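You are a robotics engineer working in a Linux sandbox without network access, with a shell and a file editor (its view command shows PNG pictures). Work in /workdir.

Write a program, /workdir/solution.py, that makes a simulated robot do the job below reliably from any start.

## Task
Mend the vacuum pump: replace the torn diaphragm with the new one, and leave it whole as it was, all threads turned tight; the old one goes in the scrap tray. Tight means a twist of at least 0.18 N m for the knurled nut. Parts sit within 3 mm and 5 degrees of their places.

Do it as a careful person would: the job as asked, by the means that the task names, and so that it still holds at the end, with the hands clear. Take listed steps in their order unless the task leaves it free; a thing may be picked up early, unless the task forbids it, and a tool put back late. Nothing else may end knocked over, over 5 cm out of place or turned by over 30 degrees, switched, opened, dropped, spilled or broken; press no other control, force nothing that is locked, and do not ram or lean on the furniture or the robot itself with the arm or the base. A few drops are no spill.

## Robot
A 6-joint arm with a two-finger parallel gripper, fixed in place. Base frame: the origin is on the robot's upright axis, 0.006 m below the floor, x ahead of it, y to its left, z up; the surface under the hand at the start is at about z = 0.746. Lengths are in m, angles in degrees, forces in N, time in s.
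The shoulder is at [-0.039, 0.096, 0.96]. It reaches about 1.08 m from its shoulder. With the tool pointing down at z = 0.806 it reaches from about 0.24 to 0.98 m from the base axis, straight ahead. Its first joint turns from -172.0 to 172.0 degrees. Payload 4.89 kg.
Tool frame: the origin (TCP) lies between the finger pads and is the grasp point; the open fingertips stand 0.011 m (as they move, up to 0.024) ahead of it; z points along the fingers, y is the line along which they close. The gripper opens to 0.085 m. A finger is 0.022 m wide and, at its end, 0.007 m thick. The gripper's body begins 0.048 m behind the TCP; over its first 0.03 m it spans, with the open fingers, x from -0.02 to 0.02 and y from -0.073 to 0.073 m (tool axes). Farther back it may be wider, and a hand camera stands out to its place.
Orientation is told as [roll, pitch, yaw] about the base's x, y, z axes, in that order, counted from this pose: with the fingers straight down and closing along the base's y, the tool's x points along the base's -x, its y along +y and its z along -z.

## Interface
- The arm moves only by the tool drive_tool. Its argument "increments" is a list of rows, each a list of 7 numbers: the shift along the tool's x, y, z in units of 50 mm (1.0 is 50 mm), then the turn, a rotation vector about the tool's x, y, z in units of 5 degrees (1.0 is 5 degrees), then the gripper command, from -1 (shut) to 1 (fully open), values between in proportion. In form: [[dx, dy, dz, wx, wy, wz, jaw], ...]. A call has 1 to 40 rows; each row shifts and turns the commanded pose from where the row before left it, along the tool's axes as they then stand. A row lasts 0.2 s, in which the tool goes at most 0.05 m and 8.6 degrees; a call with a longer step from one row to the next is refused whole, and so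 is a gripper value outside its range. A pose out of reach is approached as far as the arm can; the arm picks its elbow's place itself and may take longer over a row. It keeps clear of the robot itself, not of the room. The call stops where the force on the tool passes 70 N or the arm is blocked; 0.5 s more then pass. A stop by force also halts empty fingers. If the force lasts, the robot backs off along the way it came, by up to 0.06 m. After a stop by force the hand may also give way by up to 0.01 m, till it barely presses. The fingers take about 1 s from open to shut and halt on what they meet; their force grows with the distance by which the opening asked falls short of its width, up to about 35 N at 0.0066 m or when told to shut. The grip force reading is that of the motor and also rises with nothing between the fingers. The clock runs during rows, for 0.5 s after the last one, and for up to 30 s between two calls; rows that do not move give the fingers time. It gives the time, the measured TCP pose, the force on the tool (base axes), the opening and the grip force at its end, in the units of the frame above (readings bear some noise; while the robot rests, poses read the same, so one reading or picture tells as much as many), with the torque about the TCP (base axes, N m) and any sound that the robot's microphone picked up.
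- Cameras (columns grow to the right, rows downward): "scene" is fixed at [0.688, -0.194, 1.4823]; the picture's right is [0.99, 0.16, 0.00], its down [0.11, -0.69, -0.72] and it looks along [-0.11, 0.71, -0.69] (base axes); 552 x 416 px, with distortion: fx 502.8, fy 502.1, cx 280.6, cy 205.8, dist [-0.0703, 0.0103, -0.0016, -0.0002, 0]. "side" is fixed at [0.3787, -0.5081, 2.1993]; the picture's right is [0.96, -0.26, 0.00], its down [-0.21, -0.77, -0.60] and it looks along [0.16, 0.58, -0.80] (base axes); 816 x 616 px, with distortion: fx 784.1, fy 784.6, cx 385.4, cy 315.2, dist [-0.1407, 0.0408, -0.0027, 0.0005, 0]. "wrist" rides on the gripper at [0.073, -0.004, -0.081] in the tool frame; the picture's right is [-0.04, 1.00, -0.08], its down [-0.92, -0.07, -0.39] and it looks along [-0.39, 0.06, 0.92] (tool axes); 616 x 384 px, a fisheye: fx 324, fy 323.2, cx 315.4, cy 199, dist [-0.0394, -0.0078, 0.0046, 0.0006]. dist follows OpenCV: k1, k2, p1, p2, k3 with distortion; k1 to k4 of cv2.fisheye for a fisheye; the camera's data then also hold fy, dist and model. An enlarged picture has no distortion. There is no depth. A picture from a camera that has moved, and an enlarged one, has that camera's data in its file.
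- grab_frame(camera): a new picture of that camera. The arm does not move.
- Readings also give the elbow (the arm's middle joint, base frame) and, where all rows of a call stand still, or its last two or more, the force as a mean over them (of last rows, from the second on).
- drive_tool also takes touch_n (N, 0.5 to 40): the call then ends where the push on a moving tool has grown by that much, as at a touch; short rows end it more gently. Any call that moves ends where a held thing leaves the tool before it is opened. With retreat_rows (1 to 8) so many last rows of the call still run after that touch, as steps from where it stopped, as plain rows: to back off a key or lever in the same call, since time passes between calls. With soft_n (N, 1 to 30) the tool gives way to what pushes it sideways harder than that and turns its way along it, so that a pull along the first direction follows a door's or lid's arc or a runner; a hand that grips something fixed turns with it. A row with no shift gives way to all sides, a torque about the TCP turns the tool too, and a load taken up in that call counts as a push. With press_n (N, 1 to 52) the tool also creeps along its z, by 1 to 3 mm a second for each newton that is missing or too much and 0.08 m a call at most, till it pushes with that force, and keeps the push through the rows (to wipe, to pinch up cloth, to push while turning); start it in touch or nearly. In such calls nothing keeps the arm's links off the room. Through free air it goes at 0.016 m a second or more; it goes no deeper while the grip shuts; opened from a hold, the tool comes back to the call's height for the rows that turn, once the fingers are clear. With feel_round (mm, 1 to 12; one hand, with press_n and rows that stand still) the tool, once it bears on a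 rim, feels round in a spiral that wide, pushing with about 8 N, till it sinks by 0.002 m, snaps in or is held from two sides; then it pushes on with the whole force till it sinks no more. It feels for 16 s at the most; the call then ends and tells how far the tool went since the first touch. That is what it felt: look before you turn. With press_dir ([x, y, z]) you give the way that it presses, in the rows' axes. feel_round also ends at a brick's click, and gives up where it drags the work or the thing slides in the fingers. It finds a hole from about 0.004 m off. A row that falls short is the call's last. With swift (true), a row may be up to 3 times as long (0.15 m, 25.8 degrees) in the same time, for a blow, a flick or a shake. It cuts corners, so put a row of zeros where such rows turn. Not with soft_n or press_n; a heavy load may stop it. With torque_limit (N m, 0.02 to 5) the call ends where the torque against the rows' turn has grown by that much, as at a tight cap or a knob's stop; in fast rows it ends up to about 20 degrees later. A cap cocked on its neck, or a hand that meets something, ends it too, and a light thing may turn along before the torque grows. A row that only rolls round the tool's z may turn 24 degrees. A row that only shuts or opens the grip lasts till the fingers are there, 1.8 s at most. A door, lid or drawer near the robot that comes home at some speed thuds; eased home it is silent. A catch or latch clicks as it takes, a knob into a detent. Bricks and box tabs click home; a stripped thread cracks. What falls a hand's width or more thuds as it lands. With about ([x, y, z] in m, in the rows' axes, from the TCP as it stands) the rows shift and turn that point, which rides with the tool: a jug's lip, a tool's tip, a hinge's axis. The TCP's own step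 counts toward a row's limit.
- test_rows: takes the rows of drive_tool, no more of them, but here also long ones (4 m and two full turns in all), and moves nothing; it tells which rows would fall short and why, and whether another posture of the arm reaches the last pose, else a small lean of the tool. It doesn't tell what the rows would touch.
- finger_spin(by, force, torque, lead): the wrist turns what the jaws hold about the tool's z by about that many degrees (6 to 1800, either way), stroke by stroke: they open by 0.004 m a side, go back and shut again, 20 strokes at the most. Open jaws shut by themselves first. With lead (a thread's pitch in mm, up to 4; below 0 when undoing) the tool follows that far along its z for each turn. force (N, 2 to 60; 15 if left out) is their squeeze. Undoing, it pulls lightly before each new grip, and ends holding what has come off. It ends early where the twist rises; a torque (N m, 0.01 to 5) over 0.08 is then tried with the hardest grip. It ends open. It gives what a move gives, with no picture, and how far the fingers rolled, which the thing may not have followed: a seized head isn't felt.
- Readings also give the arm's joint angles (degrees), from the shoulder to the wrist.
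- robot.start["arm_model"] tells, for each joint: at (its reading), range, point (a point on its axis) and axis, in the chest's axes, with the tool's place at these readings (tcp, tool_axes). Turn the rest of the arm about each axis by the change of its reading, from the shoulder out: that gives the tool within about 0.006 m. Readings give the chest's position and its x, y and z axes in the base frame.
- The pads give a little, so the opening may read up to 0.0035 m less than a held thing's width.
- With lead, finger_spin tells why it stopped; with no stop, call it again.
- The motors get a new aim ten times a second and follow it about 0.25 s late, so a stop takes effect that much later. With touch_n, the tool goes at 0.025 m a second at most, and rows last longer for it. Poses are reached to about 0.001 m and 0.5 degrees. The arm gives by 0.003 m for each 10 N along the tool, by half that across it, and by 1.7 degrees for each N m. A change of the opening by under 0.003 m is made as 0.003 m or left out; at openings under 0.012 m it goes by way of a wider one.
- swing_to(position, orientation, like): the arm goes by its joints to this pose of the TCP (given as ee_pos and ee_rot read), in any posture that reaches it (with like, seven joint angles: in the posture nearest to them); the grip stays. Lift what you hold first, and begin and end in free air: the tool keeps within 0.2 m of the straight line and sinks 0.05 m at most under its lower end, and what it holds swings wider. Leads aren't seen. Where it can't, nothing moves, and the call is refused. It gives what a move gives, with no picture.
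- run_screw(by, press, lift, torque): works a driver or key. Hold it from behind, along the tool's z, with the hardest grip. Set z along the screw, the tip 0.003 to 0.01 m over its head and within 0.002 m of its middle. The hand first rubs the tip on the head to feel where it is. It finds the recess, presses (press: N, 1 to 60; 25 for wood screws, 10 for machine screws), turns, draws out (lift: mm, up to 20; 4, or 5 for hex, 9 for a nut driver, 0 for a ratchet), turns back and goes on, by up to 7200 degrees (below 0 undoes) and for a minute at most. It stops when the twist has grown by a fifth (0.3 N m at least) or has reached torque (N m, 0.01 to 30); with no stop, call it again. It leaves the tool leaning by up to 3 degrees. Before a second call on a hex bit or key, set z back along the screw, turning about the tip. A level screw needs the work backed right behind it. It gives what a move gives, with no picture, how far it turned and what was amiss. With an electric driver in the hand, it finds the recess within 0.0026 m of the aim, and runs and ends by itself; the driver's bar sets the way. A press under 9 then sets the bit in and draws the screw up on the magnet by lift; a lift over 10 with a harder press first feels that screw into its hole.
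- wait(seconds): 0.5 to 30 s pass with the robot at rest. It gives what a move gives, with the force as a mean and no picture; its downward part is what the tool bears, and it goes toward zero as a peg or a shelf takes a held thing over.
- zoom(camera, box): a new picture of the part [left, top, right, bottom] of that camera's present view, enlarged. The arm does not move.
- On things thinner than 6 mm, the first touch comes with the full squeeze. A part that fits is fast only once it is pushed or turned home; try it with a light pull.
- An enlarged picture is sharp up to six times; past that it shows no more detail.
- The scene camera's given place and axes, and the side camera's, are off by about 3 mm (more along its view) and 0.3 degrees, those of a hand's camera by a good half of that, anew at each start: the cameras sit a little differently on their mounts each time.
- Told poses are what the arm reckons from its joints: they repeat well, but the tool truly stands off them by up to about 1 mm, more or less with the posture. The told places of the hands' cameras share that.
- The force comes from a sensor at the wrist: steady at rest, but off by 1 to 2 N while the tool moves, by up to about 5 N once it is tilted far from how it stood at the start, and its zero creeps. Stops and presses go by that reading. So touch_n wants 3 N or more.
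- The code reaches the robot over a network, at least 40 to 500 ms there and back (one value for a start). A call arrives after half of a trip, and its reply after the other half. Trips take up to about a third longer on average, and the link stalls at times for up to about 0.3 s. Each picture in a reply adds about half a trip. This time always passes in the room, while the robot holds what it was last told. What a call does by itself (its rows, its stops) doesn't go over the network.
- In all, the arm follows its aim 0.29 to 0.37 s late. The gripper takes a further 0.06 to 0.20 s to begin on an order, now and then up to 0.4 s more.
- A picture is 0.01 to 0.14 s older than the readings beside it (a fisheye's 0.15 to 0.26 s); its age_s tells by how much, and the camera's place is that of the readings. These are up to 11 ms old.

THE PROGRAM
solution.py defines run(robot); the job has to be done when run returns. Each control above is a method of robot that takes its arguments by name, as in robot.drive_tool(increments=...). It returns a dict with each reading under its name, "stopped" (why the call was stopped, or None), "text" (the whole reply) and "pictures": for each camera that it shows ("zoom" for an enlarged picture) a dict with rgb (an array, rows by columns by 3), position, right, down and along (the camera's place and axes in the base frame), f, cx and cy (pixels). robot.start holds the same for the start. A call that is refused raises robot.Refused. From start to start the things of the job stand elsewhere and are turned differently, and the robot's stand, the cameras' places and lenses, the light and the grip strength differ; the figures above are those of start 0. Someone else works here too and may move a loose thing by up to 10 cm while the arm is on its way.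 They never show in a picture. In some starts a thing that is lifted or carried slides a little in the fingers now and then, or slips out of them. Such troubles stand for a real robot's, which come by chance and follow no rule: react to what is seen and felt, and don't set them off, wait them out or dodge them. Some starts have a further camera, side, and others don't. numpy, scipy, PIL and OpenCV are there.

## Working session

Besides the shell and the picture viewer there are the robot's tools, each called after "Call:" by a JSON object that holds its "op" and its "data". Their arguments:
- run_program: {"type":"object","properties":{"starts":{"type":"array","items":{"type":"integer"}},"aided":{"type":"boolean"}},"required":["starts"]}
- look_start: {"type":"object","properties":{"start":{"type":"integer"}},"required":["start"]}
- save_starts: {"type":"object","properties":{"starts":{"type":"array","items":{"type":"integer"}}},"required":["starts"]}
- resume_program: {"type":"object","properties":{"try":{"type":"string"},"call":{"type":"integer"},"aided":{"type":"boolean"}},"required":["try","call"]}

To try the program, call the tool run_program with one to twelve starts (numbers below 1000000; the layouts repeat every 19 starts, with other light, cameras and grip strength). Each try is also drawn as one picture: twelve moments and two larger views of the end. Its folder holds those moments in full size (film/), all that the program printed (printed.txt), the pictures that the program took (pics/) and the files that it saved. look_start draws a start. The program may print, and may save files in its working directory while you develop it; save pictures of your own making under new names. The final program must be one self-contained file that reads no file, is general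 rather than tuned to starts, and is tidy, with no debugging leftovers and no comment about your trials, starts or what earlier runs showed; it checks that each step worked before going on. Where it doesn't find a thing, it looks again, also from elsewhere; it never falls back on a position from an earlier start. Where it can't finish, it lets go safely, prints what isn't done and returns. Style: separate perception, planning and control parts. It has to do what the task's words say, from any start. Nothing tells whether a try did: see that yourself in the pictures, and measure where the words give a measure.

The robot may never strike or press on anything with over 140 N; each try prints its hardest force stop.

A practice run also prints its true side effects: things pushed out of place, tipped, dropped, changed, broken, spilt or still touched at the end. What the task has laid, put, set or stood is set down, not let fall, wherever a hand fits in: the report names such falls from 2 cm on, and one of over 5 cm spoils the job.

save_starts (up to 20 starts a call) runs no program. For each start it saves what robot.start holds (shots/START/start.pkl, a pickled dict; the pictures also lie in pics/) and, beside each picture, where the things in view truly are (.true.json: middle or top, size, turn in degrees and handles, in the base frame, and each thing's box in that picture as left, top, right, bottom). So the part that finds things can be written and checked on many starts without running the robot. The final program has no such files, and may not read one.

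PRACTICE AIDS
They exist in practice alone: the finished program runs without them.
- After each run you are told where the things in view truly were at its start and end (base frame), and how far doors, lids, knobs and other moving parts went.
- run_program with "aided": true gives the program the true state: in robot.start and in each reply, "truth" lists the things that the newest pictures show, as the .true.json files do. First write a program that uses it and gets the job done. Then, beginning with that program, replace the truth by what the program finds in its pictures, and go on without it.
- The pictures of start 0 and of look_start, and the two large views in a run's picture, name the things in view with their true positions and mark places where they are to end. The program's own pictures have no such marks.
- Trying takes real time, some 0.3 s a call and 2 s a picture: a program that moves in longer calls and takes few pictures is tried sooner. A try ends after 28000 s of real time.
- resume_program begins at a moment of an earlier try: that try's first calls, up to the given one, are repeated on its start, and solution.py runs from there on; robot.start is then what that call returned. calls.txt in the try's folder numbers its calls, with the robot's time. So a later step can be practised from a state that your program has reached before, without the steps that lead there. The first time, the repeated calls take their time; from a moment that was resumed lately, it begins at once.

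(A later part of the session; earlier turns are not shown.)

View /workdir/dev/m_scene0.png

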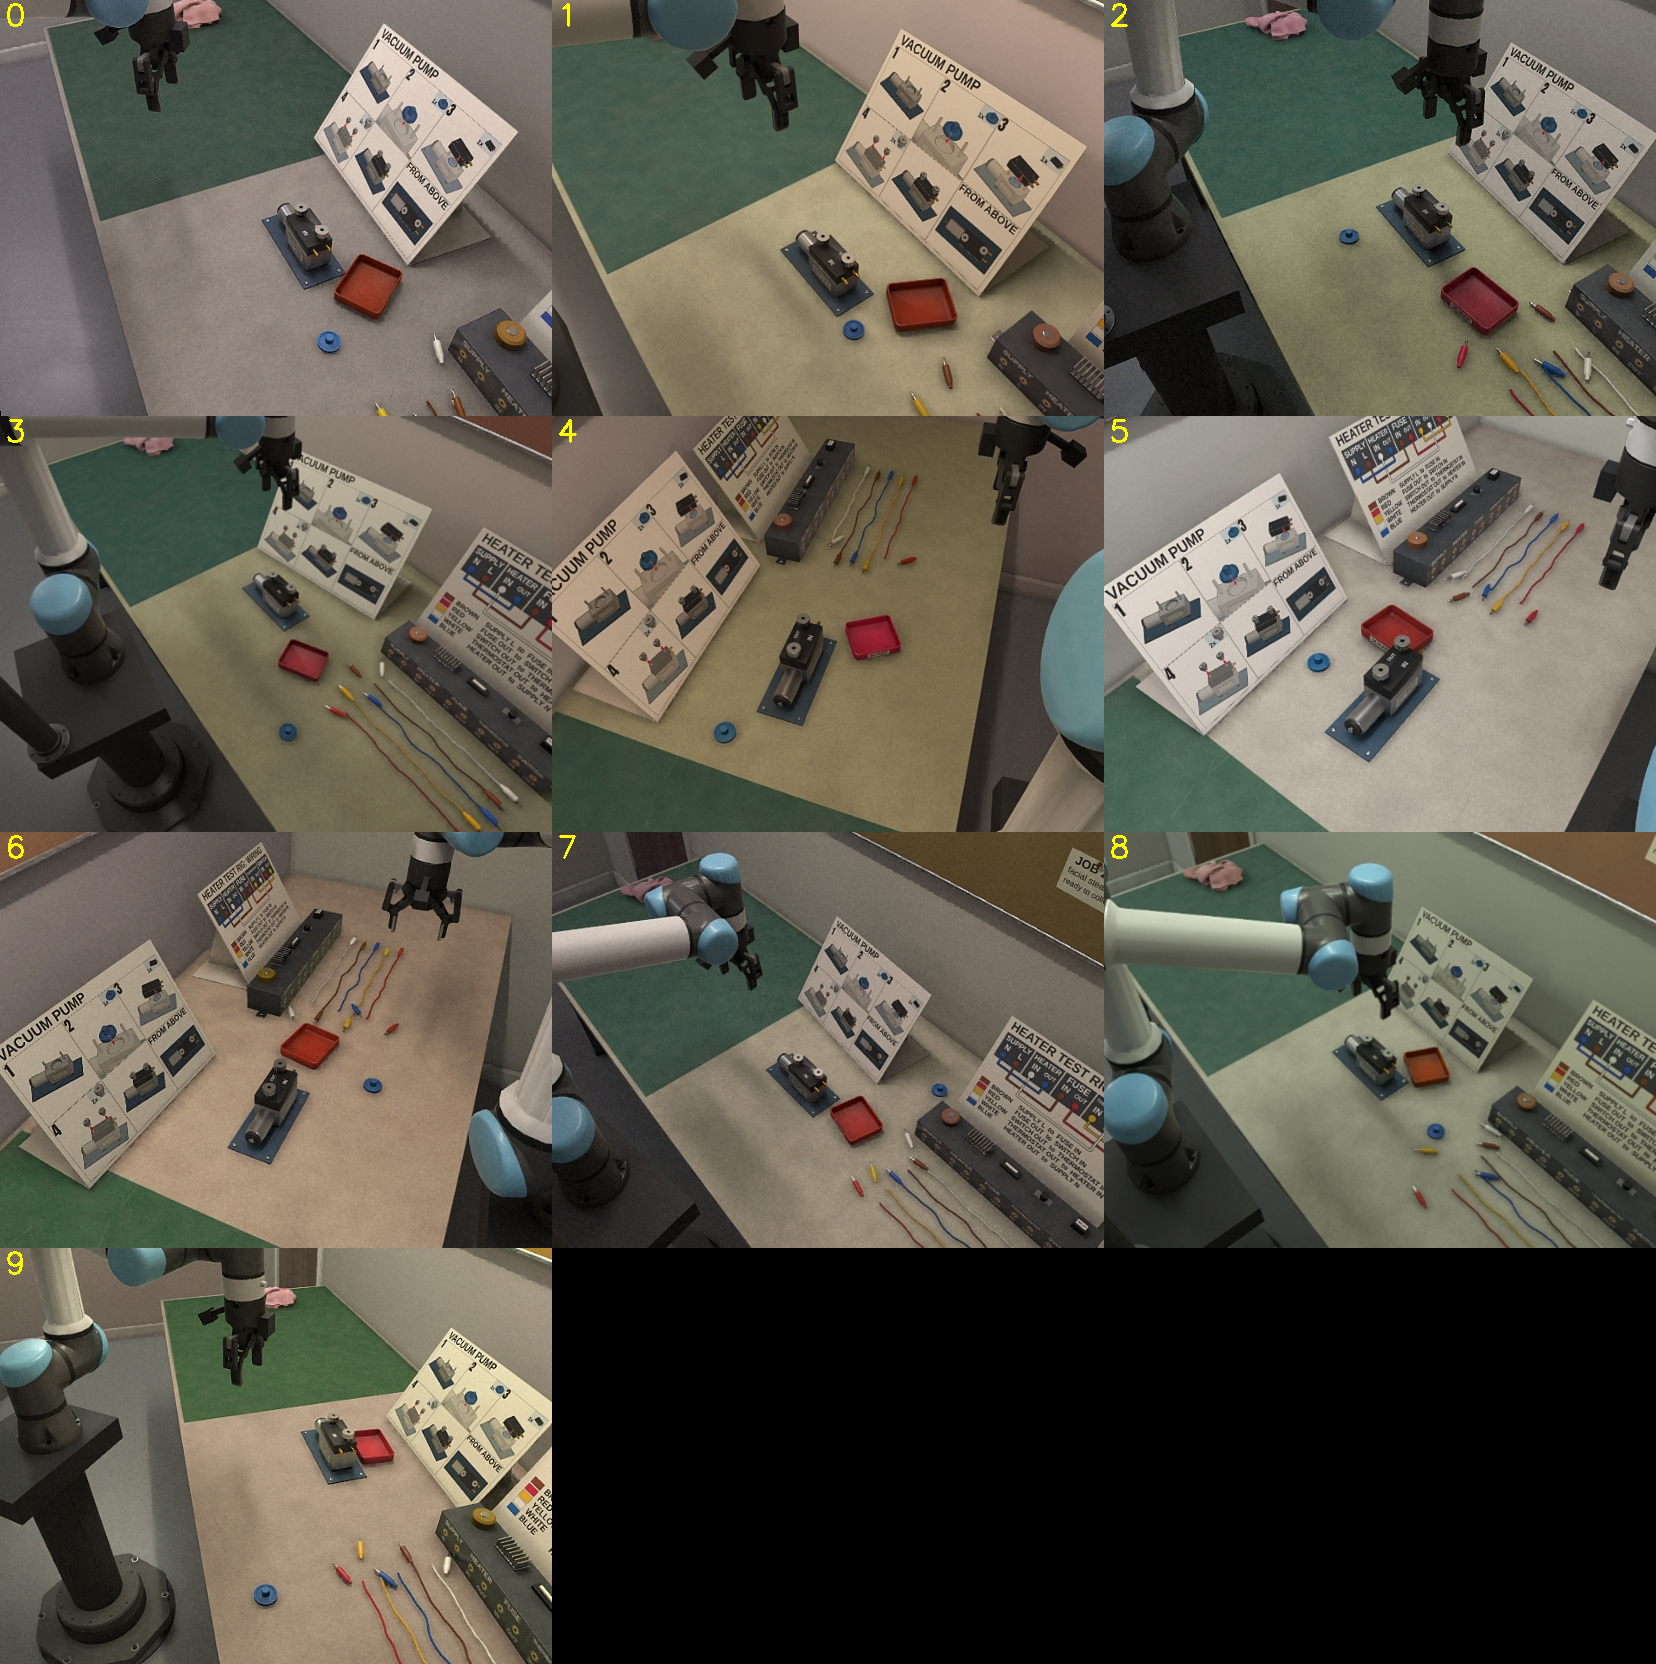

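View /workdir/dev/m_scene1.png

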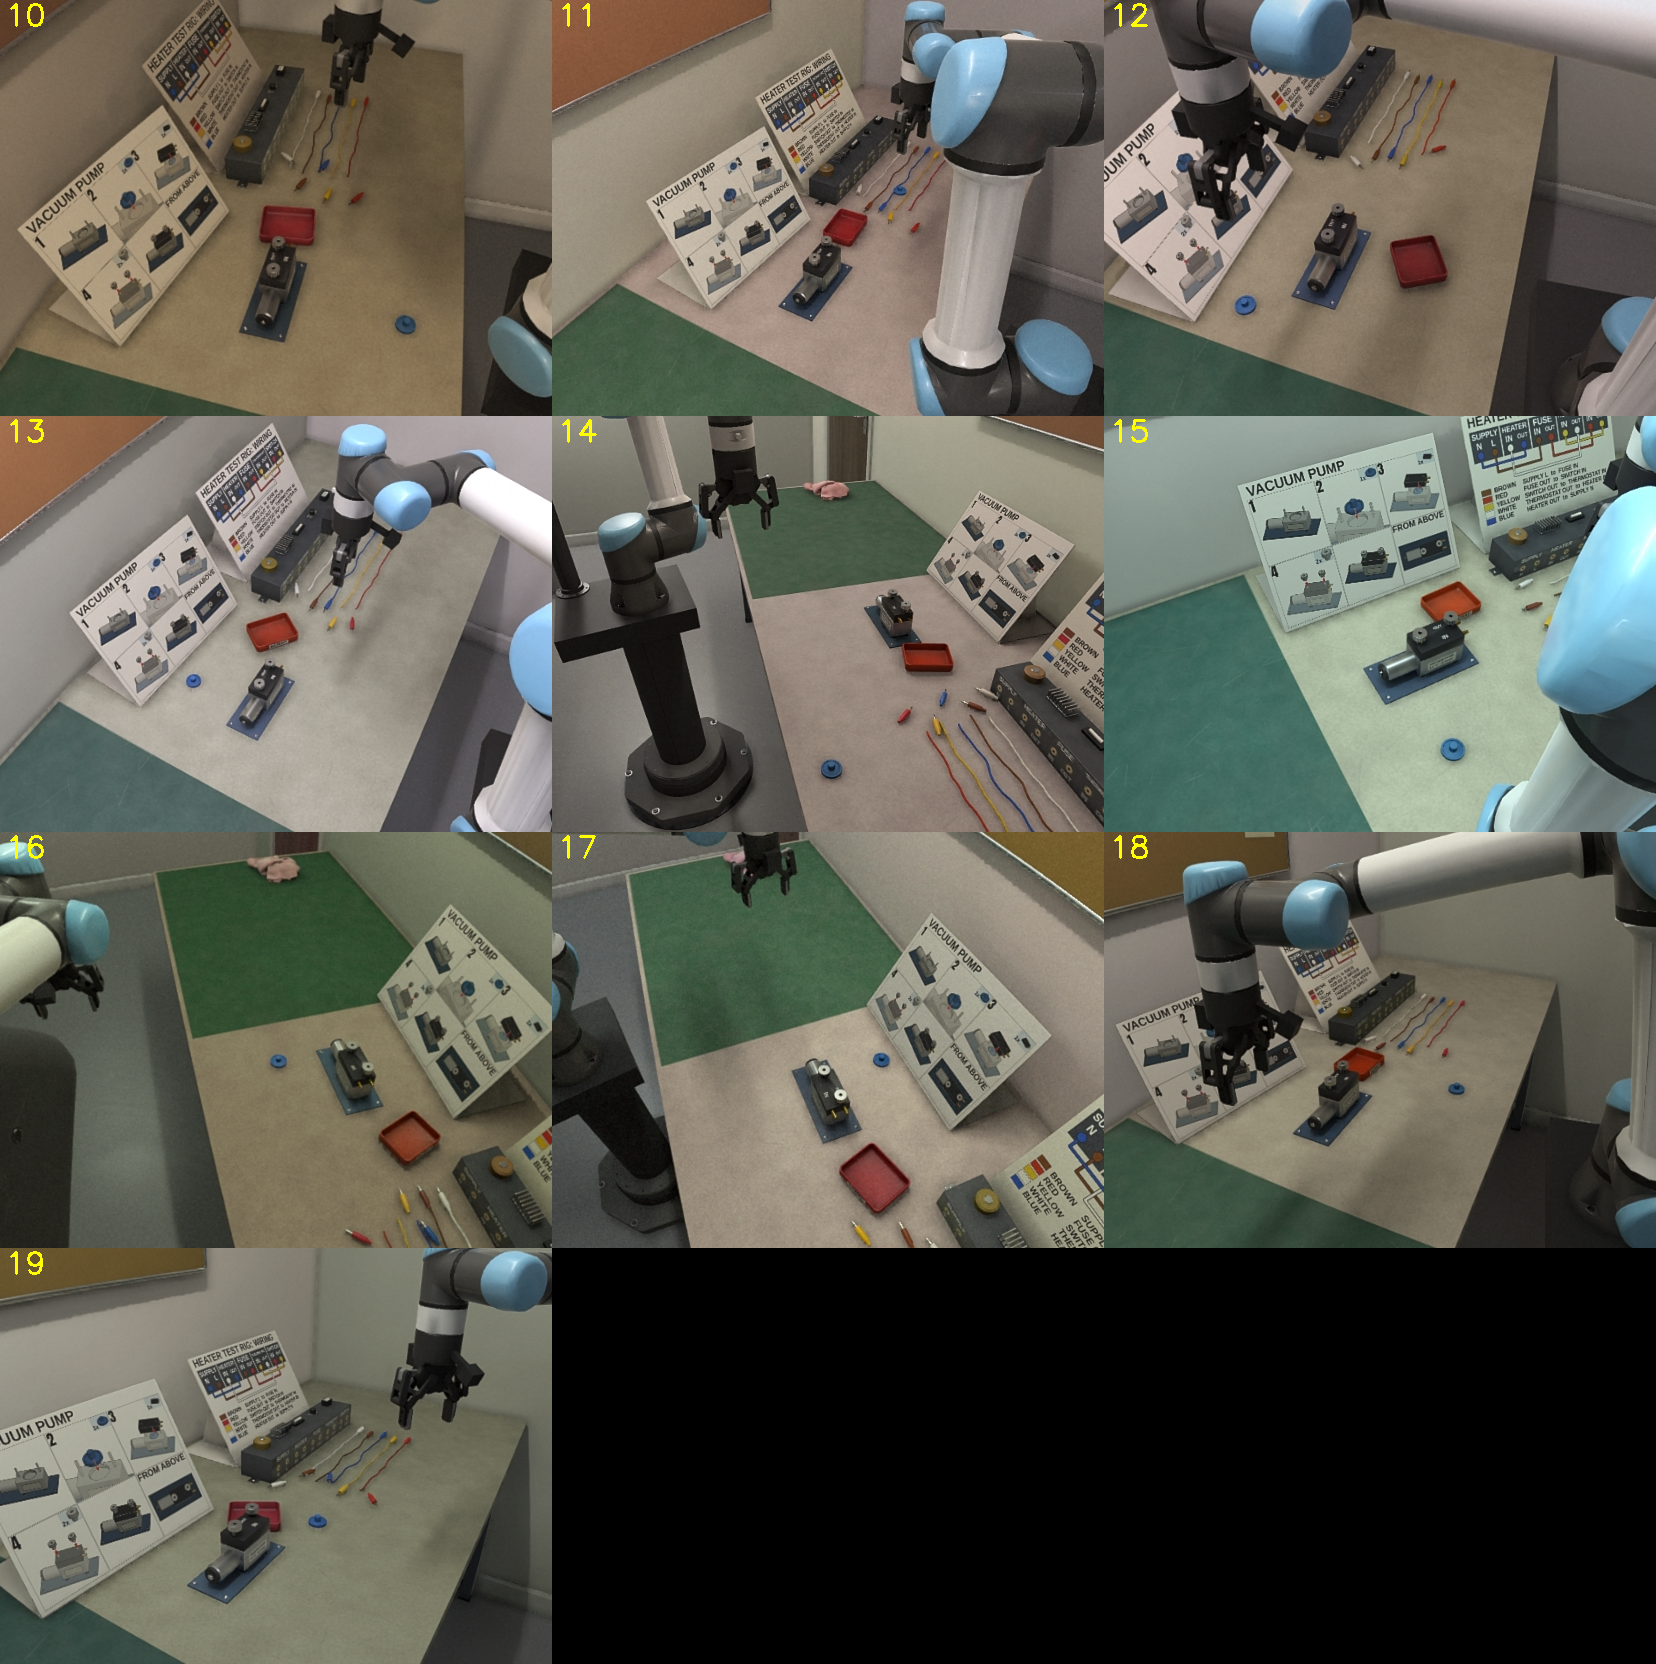

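```bash
cd /workdir; cat > dev/base.py <<'E'
import numpy as np, cv2, pickle, json
from scipy.spatial.transform import Rotation as Rot
DOWN=np.diag([-1.,1.,-1.])
def tool_rot(rpy): return Rot.from_euler('xyz',rpy,degrees=True).as_matrix()@DOWN
def project(pic,P):
    P=np.atleast_2d(np.asarray(P,float))
    R=np.array([pic['right'],pic['down'],pic['along']])
    c=(P-pic['position'])@R.T
    x,y=c[:,0]/c[:,2],c[:,1]/c[:,2]
    d=pic.get('dist')
    if pic.get('model')=='fisheye':
        rr=np.hypot(c[:,0],c[:,1])+1e-12
        t=np.arctan2(rr,c[:,2]); td=t*(1+d[0]*t**2+d[1]*t**4+d[2]*t**6+d[3]*t**8)
        x,y=c[:,0]/rr*td,c[:,1]/rr*td
    elif d is not None:
        r2=x*x+y*y; k=1+d[0]*r2+d[1]*r2**2+d[4]*r2**3
        x,y=x*k+2*d[2]*x*y+d[3]*(r2+2*x*x),y*k+d[2]*(r2+2*y*y)+2*d[3]*x*y
    return np.c_[pic['f']*x+pic['cx'],pic.get('fy',pic['f'])*y+pic['cy']]
class Arm:
    def __init__(s,robot):
        s.r=robot; s.last=robot.start; s.jaw=1.0
    @property
    def pos(s): return np.array(s.last['ee_pos'])
    @property
    def rot(s): return tool_rot(s.last['ee_rot'])
    def call(s,name,**k):
        o=getattr(s.r,name)(**k)
        if 'ee_pos' in o: s.last=o
        print('>>',name,{a:b for a,b in k.items() if a!='increments'},'|',' ; '.join(l for l in o['text'].split('\n') if not l.startswith(('chest','elbow'))), list(o['pictures']))
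        return o
    def goto(s,p,rpy,opening=None,step=0.04,turn=8,extra=0,**k):
        if opening is not None: s.jaw=opening/0.085*2-1
        R0=s.rot;R1=tool_rot(rpy);p0=s.pos;p=np.array(p)
        w=Rot.from_matrix(R0.T@R1).as_rotvec()
        n=int(max(1,np.ceil(np.linalg.norm(p-p0)/step),np.ceil(np.degrees(np.linalg.norm(w))/turn)))
        rows=[]
        for i in range(n):
            R=R0@Rot.from_rotvec(w*i/n).as_matrix()
            rows.append([*(R.T@(p-p0)/n/0.05),*(np.degrees(w)/n/5),s.jaw])
        rows+=[[0]*6+[s.jaw]]*extra
        rows=[[float(x) for x in r] for r in rows]
        for i in range(0,len(rows),40):
            o=s.call('drive_tool',increments=rows[i:i+40],**k)
        return o
    def grip(s,opening):
        s.jaw=opening/0.085*2-1
        return s.call('drive_tool',increments=[[0]*6+[s.jaw]])
    def zoom_at(s,cam,pic,P,half):
        u,v=project(pic,P)[0]
        H,W=pic['rgb'].shape[:2]
        u=np.clip(u,half,W-half);v=np.clip(v,half,H-half)
        return s.call('zoom',camera=cam,box=[int(u-half),int(v-half),int(u+half),int(v+half)])
def things(o,name): return [t for t in o['truth'] if t['name']==name]
E
cat > dev/e1.py <<'E'
def run(robot):
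    a=Arm(robot); s=robot.start
    print(s['truth'])
    head=things(s,'pump head')[0]; c=np.array(head['centre']); yaw=head['yaw']+90
    o=a.call('zoom',camera='scene',box=[310,20,520,270])
    print({k:(v if k!='rgb' else v.shape) for k,v in o['pictures']['zoom'].items()}, list(o))
    o=a.zoom_at('scene',s['pictures']['scene'],c,50)
    print({k:(v if k!='rgb' else v.shape) for k,v in o['pictures']['zoom'].items()})
    o=a.zoom_at('scene',s['pictures']['scene'],things(s,'new diaphragm')[0]['centre'],25)
    print({k:(v if k!='rgb' else v.shape) for k,v in o['pictures']['zoom'].items()})
    o=a.goto(c+[0,0,0.12],[0,0,yaw])
    print(list(o))
    o=a.call('grab_frame',camera='wrist'); print(o['truth'])
    o=a.zoom_at('wrist',o['pictures']['wrist'],c,130)
    print({k:(v if k!='rgb' else v.shape) for k,v in o['pictures']['zoom'].items()})
    o=a.goto(c+[0,0,0.07],[0,0,yaw-90])
    o=a.call('grab_frame',camera='wrist')
    o=a.zoom_at('wrist',o['pictures']['wrist'],c,130)
E
cat dev/base.py dev/e1.py > solution.py
```

```text
(no output)
```

Call:
{"op": "run_program", "data": {"starts": [0], "aided": true}}

```text
start 0: the program ran to its end; ended at 12 s after 9 calls; force stops 0; side effects: none; picture: runs/002_start0/film.png
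truly, at the start (base frame, m): new diaphragm middle [0.702, 0.244, 0.756], turned 89.0 degrees; pump head middle [0.648, 0.423, 0.812], turned -56.0 degrees; knurled nut middle [0.625, 0.457, 0.835], turned -172.0 degrees; knurled nut middle [0.669, 0.406, 0.834], turned -56.0 degrees; scrap tray top [0.761, 0.364, 0.75], turned 67.0 degrees
truly, at the end (base frame, m): new diaphragm middle [0.702, 0.244, 0.756], turned 89.0 degrees; pump head middle [0.648, 0.423, 0.812], turned -56.0 degrees; knurled nut middle [0.625, 0.457, 0.835], turned -172.0 degrees; knurled nut middle [0.669, 0.406, 0.834], turned -56.0 degrees; scrap tray top [0.761, 0.364, 0.75], turned 67.0 degrees; scrap tray middle [0.761, 0.364, 0.758], turned 67.0 degrees; pump leaflet middle [0.81, 0.663, 0.882], turned -60.0 degrees; white banana plug middle [0.88, 0.259, 0.752], turned 100.0 degrees; yellow banana plug middle [0.794, 0.129, 0.752], turned 123.0 degrees; red banana plug middle [0.728, 0.087, 0.752], turned 166.0 degrees; brown banana plug middle [0.905, 0.163, 0.752], turned 106.0 degrees; blue banana plug middle [0.858, 0.124, 0.752], turned 145.0 degrees
702, 0.244, 0.756], 'size': [0.039, 0.039, 0.019], 'yaw': 89.0, 'tilt': 0, 'foot_top_z': [0.745, 0.767]}, {'name': 'pump head', 'centre': [0.648, 0.423, 0.812], 'size': [0.103, 0.05, 0.023], 'yaw': -56.0, 'tilt': 0, 'foot_top_z': [0.8, 0.824]}, {'name': 'knurled nut', 'centre': [0.625, 0.457, 0.835], 'size': [0.024, 0.024, 0.021], 'yaw': -172.0, 'tilt': 0, 'foot_top_z': [0.824, 0.846]}, {'name': 'knurled nut', 'centre': [0.669, 0.406, 0.834], 'size': [0.024, 0.024, 0.021], 'yaw': -56.0, 'tilt': 0, 'foot_top_z': [0.824, 0.845]}, {'name': 'scrap tray', 'top': [0.761, 0.364, 0.75], 'size': [0.103, 0.083], 'yaw': 67.0}, {'name':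 'scrap tray', 'centre': [0.761, 0.364, 0.758], 'size': [0.109, 0.089, 0.024], 'yaw': 67.0, 'tilt': 0, 'foot_top_z': [0.746, 0.77]}, {'name': 'pump leaflet', 'centre': [0.81, 0.663, 0.882], 'size': [0.43, 0.197, 0.272], 'yaw': -60.0, 'tilt': 0, 'foot_top_z': [0.746, 1.018]}, {'name': 'white banana plug', 'centre': [0.88, 0.259, 0.752], 'size': [0.012, 0.012, 0.054], 'yaw': 100.0, 'tilt': 90, 'foot_top_z': [0.746, 0.758]}, {'name': 'yellow banana plug', 'centre': [0.794, 0.129, 0.752], 'size': [0.012, 0.012, 0.054], 'yaw': 123.0, 'tilt': 90, 'foot_top_z': [0.746, 0.758]}, {'name': 'red banana plug', 'centre': [0.728, 0.087, 0.752], 'size': [0.012, 0.012, 0.054], 'yaw': 166.0, 'tilt': 90, 'foot_top_z': [0.746, 0.758]}, {'name': 'brown banana plug', 'centre': [0.905, 0.163, 0.752], 'size': [0.012, 0.012, 0.054], 'yaw': 106.0, 'tilt': 90, 'foot_top_z': [0.746, 0.758]}, {'name': 'blue banana plug', 'centre': [0.858, 0.124, 0.752], 'size': [0.012, 0.012, 0.054], 'yaw': 145.0, 'tilt': 90, 'foot_top_z': [0.746, 0.758]}]
>> zoom {'camera': 'wrist', 'box': [169, 52, 429, 312]} | 2.02 times; it has an f, cx and cy of its own ['zoom']
{'position': array([0.588 , 0.3801, 1.0138]), 'right': array([-0.5233,  0.8486,  0.078 ]), 'down': array([0.7998, 0.4575, 0.3887]), 'along': array([ 0.2942,  0.2659, -0.918 ]), 'f': 653.5, 'cx': 352.5, 'cy': 354.2, 'age_s': 0.185, 'rgb': (616, 616, 3)}
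>> drive_tool {} | clock: 10.7 ; ee_pos: [0.6488, 0.4218, 0.8821] ; ee_rot: [-0.1, 0.1, -56.0] ; force: [1.3, -0.2, 0.2] ; torque: [0.05, 0.18, -0.02] ; opening: 0.0852 ; grip_force: 0.1 ; joint angles: [24.9, 37.7, 0.0, 78.3, 115.8, 89.9, 80.9] ; joints allow a turn about the tool's z of: [90.0, -250.0] []
>> grab_frame {'camera': 'wrist'} | taken ['wrist']
>> zoom {'camera': 'wrist', 'box': [174, 84, 434, 344]} | 2.03 times; it has an f, cx and cy of its own ['zoom']
```

```bash
cd /workdir; ls runs/002_start0 runs/002_start0/*/; cut -c1-500 runs/002_start0/printed.txt; cat runs/002_start0/calls.txt | cut -c1-200
```

```text
runs/002_start0:
calls.txt
film
film.png
pics
printed.txt
solution.py

runs/002_start0/film/:
00_0s.png
01_0s.png
02_5s.png
03_5s.png
04_5s.png
05_5s.png
06_11s.png
07_11s.png
08_11s.png
09_11s.png
10_12s.png
11_12s.png

runs/002_start0/pics/:
000_scene.json
000_scene.png
000_side.json
000_side.png
000_wrist.json
000_wrist.png
001_zoom.json
001_zoom.png
002_zoom.json
002_zoom.png
003_zoom.json
003_zoom.png
006_wrist.json
006_wrist.png
007_zoom.json
007_zoom.png
010_wrist.json
010_wrist.png
011_zoom.json
011_zoom.png
[{'name': 'new diaphragm', 'centre': [0.702, 0.244, 0.756], 'size': [0.039, 0.039, 0.019], 'yaw': 89.0, 'tilt': 0, 'foot_top_z': [0.745, 0.767]}, {'name': 'pump head', 'centre': [0.648, 0.423, 0.812], 'size': [0.103, 0.05, 0.023], 'yaw': -56.0, 'tilt': 0, 'foot_top_z': [0.8, 0.824]}, {'name': 'knurled nut', 'centre': [0.625, 0.457, 0.835], 'size': [0.024, 0.024, 0.021], 'yaw': -172.0, 'tilt': 0, 'foot_top_z': [0.824, 0.846]}, {'name': 'knurled nut', 'centre': [0.669, 0.406, 0.834], 'size': [0.02
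>> zoom {'camera': 'scene', 'box': [310, 20, 520, 270]} | 1.63 times; it has an f, cx and cy of its own ['zoom']
{'position': array([ 0.688 , -0.194 ,  1.4823]), 'right': array([0.9876, 0.1571, 0.    ]), 'down': array([ 0.1091, -0.6857, -0.7196]), 'along': array([-0.1131,  0.7107, -0.6944]), 'f': 819.4, 'cx': 78.4, 'cy': 310.2, 'age_s': 0.085, 'rgb': (417, 552, 3)} ['stopped', 'text', '1.63 times; it has an f, cx and cy of its own', 'truth', 'pictures']
>> zoom {'camera': 'scene', 'box': [262, 186, 362, 286]} | 4.15 times; it has an f, cx and cy of its own ['zoom']
{'position': array([ 0.688 , -0.194 ,  1.4823]), 'right': array([0.9876, 0.1571, 0.    ]), 'down': array([ 0.1091, -0.6857, -0.7196]), 'along': array([-0.1131,  0.7107, -0.6944]), 'f': 2087.1, 'cx': 145.0, 'cy': 82.3, 'age_s': 0.064, 'rgb': (417, 552, 3)}
>> zoom {'camera': 'scene', 'box': [306, 317, 356, 367]} | 8.14 times; it has an f, cx and cy of its own ['zoom']
{'position': array([ 0.688 , -0.194 ,  1.4823]), 'right': array([0.9876, 0.1571, 0.    ]), 'down': array([ 0.1091, -0.6857, -0.7196]), 'along': array([-0.1131,  0.7107, -0.6944]), 'f': 4091.6, 'cx': -137.9, 'cy': -910.8, 'age_s': 0.033, 'rgb': (417, 552, 3)}
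>> drive_tool {} | clock: 5.2 ; ee_pos: [0.6474, 0.4241, 0.9323] ; ee_rot: [0.0, -0.3, 33.9] ; force: [0.6, -0.1, -0.2] ; torque: [0.01, 0.12, -0.01] ; opening: 0.0852 ; grip_force: 0.0 ; joint angles: [25.1, 34.8, 0.0, 75.4, 110.5, 89.9, -8.8] ; joints allow a turn about the tool's z of: [180.0, -160.0] []
['stopped', 'text', 'clock', 'ee_pos', 'ee_rot', 'force', 'torque', 'opening', 'grip_force', 'joint angles', 'elbow', "joints allow a turn about the tool's z of", 'chest position', 'chest axes', 'truth', 'pictures']
>> grab_frame {'camera': 'wrist'} | taken ['wrist']
[{'name': 'new diaphragm', 'centre': [0.702, 0.244, 0.756], 'size': [0.039, 0.039, 0.019], 'yaw': 89.0, 'tilt': 0, 'foot_top_z': [0.745, 0.767]}, {'name': 'pump head', 'centre': [0.648, 0.423, 0.812], 'size': [0.103, 0.05, 0.023], 'yaw': -56.0, 'tilt': 0, 'foot_top_z': [0.8, 0.824]}, {'name': 'knurled nut', 'centre': [0.625, 0.457, 0.835], 'size': [0.024, 0.024, 0.021], 'yaw': -172.0, 'tilt': 0, 'foot_top_z': [0.824, 0.846]}, {'name': 'knurled nut', 'centre': [0.669, 0.406, 0.834], 'size': [0.02
>> zoom {'camera': 'wrist', 'box': [169, 52, 429, 312]} | 2.02 times; it has an f, cx and cy of its own ['zoom']
{'position': array([0.588 , 0.3801, 1.0138]), 'right': array([-0.5233,  0.8486,  0.078 ]), 'down': array([0.7998, 0.4575, 0.3887]), 'along': array([ 0.2942,  0.2659, -0.918 ]), 'f': 653.5, 'cx': 352.5, 'cy': 354.2, 'age_s': 0.185, 'rgb': (616, 616, 3)}
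>> drive_tool {} | clock: 10.7 ; ee_pos: [0.6488, 0.4218, 0.8821] ; ee_rot: [-0.1, 0.1, -56.0] ; force: [1.3, -0.2, 0.2] ; torque: [0.05, 0.18, -0.02] ; opening: 0.0852 ; grip_force: 0.1 ; joint angles: [24.9, 37.7, 0.0, 78.3, 115.8, 89.9, 80.9] ; joints allow a turn about the tool's z of: [90.0, -250.0] []
>> grab_frame {'camera': 'wrist'} | taken ['wrist']
>> zoom {'camera': 'wrist', 'box': [174, 84, 434, 344]} | 2.03 times; it has an f, cx and cy of its own ['zoom']
1 0.2 s zoom
2 0.8 s zoom
3 1.4 s zoom
4 5.2 s drive_tool
5 5.5 s grab_frame
6 6.1 s zoom
7 10.7 s drive_tool
8 11.1 s grab_frame
9 11.7 s zoom
```

```bash
cd /workdir; cat > dev/tile.py <<'E'
import sys,cv2,numpy as np,os
# tile.py out cols height files...
out,cols,h=sys.argv[1],int(sys.argv[2]),int(sys.argv[3])
ims=[]
for f in sys.argv[4:]:
    im=cv2.imread(f); s=h/im.shape[0]; im=cv2.resize(im,None,fx=s,fy=s,interpolation=cv2.INTER_AREA if s<1 else cv2.INTER_CUBIC)
    lab=f.replace('runs/','').replace('/pics/',' ').replace('.png','')
    cv2.putText(im,lab,(3,13),0,0.45,(0,255,255),1); ims.append(im[:h])
w=max(i.shape[1] for i in ims)
ims=[np.pad(i,((0,h-i.shape[0]),(0,w-i.shape[1]),(0,0))) for i in ims]
while len(ims)%cols: ims.append(ims[0]*0)
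cv2.imwrite(out,np.vstack([np.hstack(ims[i:i+cols]) for i in range(0,len(ims),cols)]))
E
python3 dev/tile.py dev/t.png 3 500 runs/002_start0/pics/0{01,02,03,07,11}_zoom.png runs/002_start0/pics/010_wrist.png
```

```text
(no output)
```

View /workdir/dev/t.png

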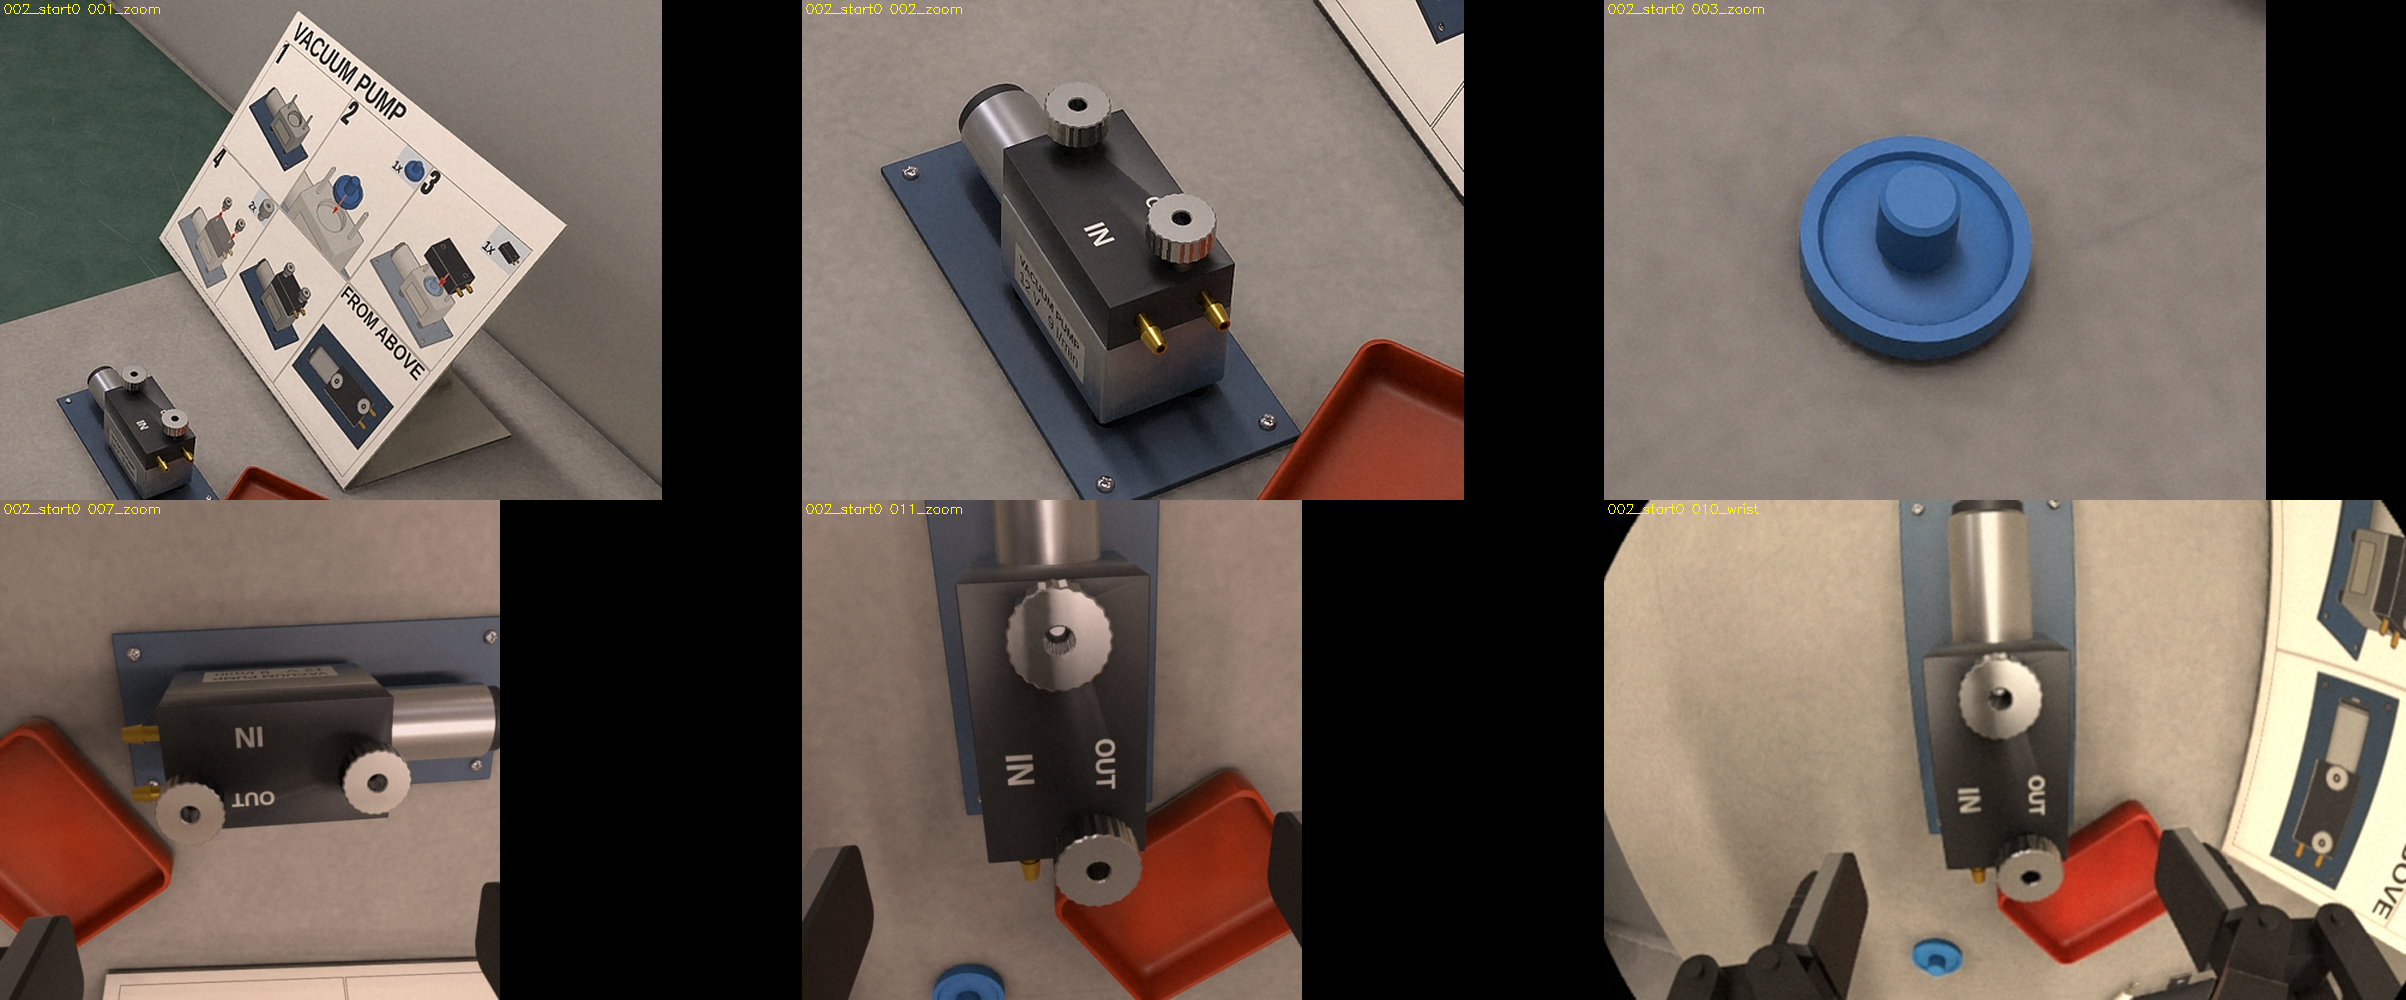

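```bash
cd /workdir; cat > dev/e1.py <<'E'
def show(o):
    print('   T',[(t['name'],t.get('centre'),t['yaw'],t.get('tilt'),t.get('foot_top_z')) for t in o['truth'] if 'nut' in t['name'] or 'head' in t['name'] or 'diaph' in t['name']])
def run(robot):
    a=Arm(robot); s=robot.start
    head=things(s,'pump head')[0]; c=np.array(head['centre']); yaw=head['yaw']+90
    nut=things(s,'knurled nut')[1]; n=np.array(nut['centre']); n[2]=nut['foot_top_z'][1]
    a.goto(n+[0,0,0.06],[0,0,yaw],opening=0.04)
    a.goto(n+[0,0,0.06],[0,0,yaw],opening=0.04)
    o=a.goto(n+[0,0,0.011],[0,0,yaw],touch_n=5)
    a.zoom_at('scene',s['pictures']['scene'],n,40)
    a.call('grab_frame',camera='wrist')
    o=a.call('finger_spin',by=-360,lead=-1.5,force=30); show(o)
    a.zoom_at('scene',s['pictures']['scene'],n,40)
    o=a.call('finger_spin',by=-720,lead=-1.5); show(o)
    o=a.zoom_at('scene',s['pictures']['scene'],n,40); show(o)
    o=a.call('finger_spin',by=-1800,lead=-1.5); show(o)
    o=a.zoom_at('scene',s['pictures']['scene'],n,40); show(o)
    a.call('grab_frame',camera='wrist')
E
cat dev/base.py dev/e1.py > solution.py
```

```text
(no output)
```

Call:
{"op": "run_program", "data": {"starts": [0], "aided": true}}

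```text
start 0: the program ran to its end; ended at 204 s after 12 calls; force stops 0; side effects: none; picture: runs/003_start0/film.png
truly, at the start (base frame, m): new diaphragm middle [0.702, 0.244, 0.756], turned 89.0 degrees; pump head middle [0.648, 0.423, 0.812], turned -56.0 degrees; knurled nut middle [0.625, 0.457, 0.835], turned -172.0 degrees; knurled nut middle [0.669, 0.406, 0.834], turned -56.0 degrees; scrap tray top [0.761, 0.364, 0.75], turned 67.0 degrees
truly, at the end (base frame, m): new diaphragm middle [0.702, 0.244, 0.756], turned 89.0 degrees; pump head middle [0.648, 0.423, 0.812], turned -56.0 degrees; knurled nut middle [0.625, 0.457, 0.835], turned -172.0 degrees; knurled nut middle [0.669, 0.406, 0.839], turned 85.0 degrees; scrap tray top [0.761, 0.364, 0.75], turned 67.0 degrees; scrap tray middle [0.761, 0.364, 0.758], turned 67.0 degrees; white banana plug middle [0.88, 0.259, 0.752], turned 100.0 degrees; pump leaflet middle [0.81, 0.663, 0.882], turned -60.0 degrees; yellow banana plug middle [0.794, 0.129, 0.752], turned 123.0 degrees; red banana plug middle [0.728, 0.087, 0.752], turned 166.0 degrees; brown banana plug middle [0.905, 0.163, 0.752], turned 106.0 degrees; blue banana plug middle [0.858, 0.124, 0.752], turned 145.0 degrees
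3, 0.0, 77.7, 117.7, 89.6, -10.8] ; fingers rolled: -360.0 ; strokes: 5 []
   T [('new diaphragm', [0.702, 0.244, 0.756], 89.0, 0, [0.745, 0.767]), ('pump head', [0.648, 0.423, 0.812], -56.0, 0, [0.8, 0.824]), ('knurled nut', [0.625, 0.457, 0.835], -172.0, 0, [0.824, 0.846]), ('knurled nut', [0.669, 0.406, 0.835], -56.0, 0, [0.825, 0.846])]
>> zoom {'camera': 'scene', 'box': [284, 191, 364, 271]} | 5.19 times; it has an f, cx and cy of its own ['zoom']
>> finger_spin {'by': -720, 'lead': -1.5} | clock: 128.8 ; ee_pos: [0.6695, 0.4056, 0.8605] ; ee_rot: [1.0, 0.0, 33.9] ; force: [0.6, -0.7, -0.4] ; mean force: [0.65, -0.54, -0.29] ; torque: [0.11, 0.1, -0.02] ; opening: 0.036 ; grip_force: 0.1 ; joint angles: [22.8, 40.0, 0.0, 77.8, 117.6, 89.0, -11.1] ; fingers rolled: -720.0 ; strokes: 6 []
   T [('new diaphragm', [0.702, 0.244, 0.756], 89.0, 0, [0.745, 0.767]), ('pump head', [0.648, 0.423, 0.812], -56.0, 0, [0.8, 0.824]), ('knurled nut', [0.625, 0.457, 0.835], -172.0, 0, [0.824, 0.846]), ('knurled nut', [0.669, 0.406, 0.837], -55.0, 0, [0.827, 0.848])]
>> zoom {'camera': 'scene', 'box': [284, 191, 364, 271]} | 5.19 times; it has an f, cx and cy of its own ['zoom']
   T [('new diaphragm', [0.702, 0.244, 0.756], 89.0, 0, [0.745, 0.767]), ('pump head', [0.648, 0.423, 0.812], -56.0, 0, [0.8, 0.824]), ('knurled nut', [0.625, 0.457, 0.835], -172.0, 0, [0.824, 0.846]), ('knurled nut', [0.669, 0.406, 0.837], -55.0, 0, [0.827, 0.848])]
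>> finger_spin {'by': -1800, 'lead': -1.5} | clock: 202.9 ; ee_pos: [0.669, 0.4054, 0.864] ; ee_rot: [-0.5, -0.7, 173.4] ; force: [1.2, 0.0, -0.1] ; mean force: [1.12, -0.03, -0.13] ; torque: [0.01, 0.17, -0.03] ; opening: 0.036 ; grip_force: 0.0 ; joint angles: [22.9, 39.8, 0.0, 77.5, 117.0, 89.2, -150.5] ; fingers rolled: -860.0 ; strokes: 6 []
   T [('new diaphragm', [0.702, 0.244, 0.756], 89.0, 0, [0.745, 0.767]), ('pump head', [0.648, 0.423, 0.812], -56.0, 0, [0.8, 0.824]), ('knurled nut', [0.625, 0.457, 0.835], -172.0, 0, [0.824, 0.846]), ('knurled nut', [0.669, 0.406, 0.839], 85.0, 0, [0.829, 0.85])]
>> zoom {'camera': 'scene', 'box': [284, 191, 364, 271]} | 5.19 times; it has an f, cx and cy of its own ['zoom']
   T [('new diaphragm', [0.702, 0.244, 0.756], 89.0, 0, [0.745, 0.767]), ('pump head', [0.648, 0.423, 0.812], -56.0, 0, [0.8, 0.824]), ('knurled nut', [0.625, 0.457, 0.835], -172.0, 0, [0.824, 0.846]), ('knurled nut', [0.669, 0.406, 0.839], 85.0, 0, [0.829, 0.85])]
>> grab_frame {'camera': 'wrist'} | taken ['wrist']
```

```bash
cd /workdir; grep -v '^   T' runs/003_start0/printed.txt | cut -c1-500; python3 dev/tile.py dev/t.png 3 400 runs/003_start0/pics/*_zoom.png runs/003_start0/pics/0[0-9][1-9]_wrist.png
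```

```text
>> drive_tool {} | clock: 3.6 ; ee_pos: [0.6678, 0.407, 0.9055] ; ee_rot: [0.1, -0.2, 33.8] ; force: [0.7, 0.3, -0.2] ; torque: [-0.03, 0.11, -0.01] ; opening: 0.0404 ; grip_force: 0.0 ; joint angles: [23.2, 37.1, 0.0, 75.6, 113.0, 89.9, -10.6] ; joints allow a turn about the tool's z of: [180.0, -160.0] []
>> drive_tool {} | clock: 5.8 ; ee_pos: [0.6701, 0.4053, 0.9043] ; ee_rot: [-0.4, 0.0, 34.3] ; force: [0.9, -0.4, -0.2] ; torque: [0.07, 0.12, 0.01] ; opening: 0.0404 ; grip_force: 0.0 ; joint angles: [23.2, 37.4, 0.0, 75.3, 112.8, 90.4, -11.2] ; joints allow a turn about the tool's z of: [180.0, -160.0] []
>> drive_tool {'touch_n': 5} | clock: 8.8 ; ee_pos: [0.6682, 0.4063, 0.8565] ; ee_rot: [0.3, 0.3, 33.8] ; force: [0.7, -0.6, 0.5] ; torque: [0.09, 0.12, -0.01] ; opening: 0.0404 ; grip_force: 0.1 ; joint angles: [23.1, 40.3, 0.0, 78.0, 117.9, 89.8, -10.7] ; joints allow a turn about the tool's z of: [180.0, -160.0] []
>> zoom {'camera': 'scene', 'box': [284, 191, 364, 271]} | 5.19 times; it has an f, cx and cy of its own ['zoom']
>> grab_frame {'camera': 'wrist'} | taken ['wrist']
>> finger_spin {'by': -360, 'lead': -1.5, 'force': 30} | clock: 58.1 ; ee_pos: [0.6696, 0.4061, 0.8577] ; ee_rot: [0.5, 0.2, 33.8] ; force: [0.3, -0.5, -0.4] ; mean force: [0.57, -0.61, -0.51] ; torque: [0.07, 0.08, -0.01] ; opening: 0.036 ; grip_force: 0.1 ; joint angles: [23.0, 40.3, 0.0, 77.7, 117.7, 89.6, -10.8] ; fingers rolled: -360.0 ; strokes: 5 []
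>> zoom {'camera': 'scene', 'box': [284, 191, 364, 271]} | 5.19 times; it has an f, cx and cy of its own ['zoom']
>> finger_spin {'by': -720, 'lead': -1.5} | clock: 128.8 ; ee_pos: [0.6695, 0.4056, 0.8605] ; ee_rot: [1.0, 0.0, 33.9] ; force: [0.6, -0.7, -0.4] ; mean force: [0.65, -0.54, -0.29] ; torque: [0.11, 0.1, -0.02] ; opening: 0.036 ; grip_force: 0.1 ; joint angles: [22.8, 40.0, 0.0, 77.8, 117.6, 89.0, -11.1] ; fingers rolled: -720.0 ; strokes: 6 []
>> zoom {'camera': 'scene', 'box': [284, 191, 364, 271]} | 5.19 times; it has an f, cx and cy of its own ['zoom']
>> finger_spin {'by': -1800, 'lead': -1.5} | clock: 202.9 ; ee_pos: [0.669, 0.4054, 0.864] ; ee_rot: [-0.5, -0.7, 173.4] ; force: [1.2, 0.0, -0.1] ; mean force: [1.12, -0.03, -0.13] ; torque: [0.01, 0.17, -0.03] ; opening: 0.036 ; grip_force: 0.0 ; joint angles: [22.9, 39.8, 0.0, 77.5, 117.0, 89.2, -150.5] ; fingers rolled: -860.0 ; strokes: 6 []
>> zoom {'camera': 'scene', 'box': [284, 191, 364, 271]} | 5.19 times; it has an f, cx and cy of its own ['zoom']
>> grab_frame {'camera': 'wrist'} | taken ['wrist']
```

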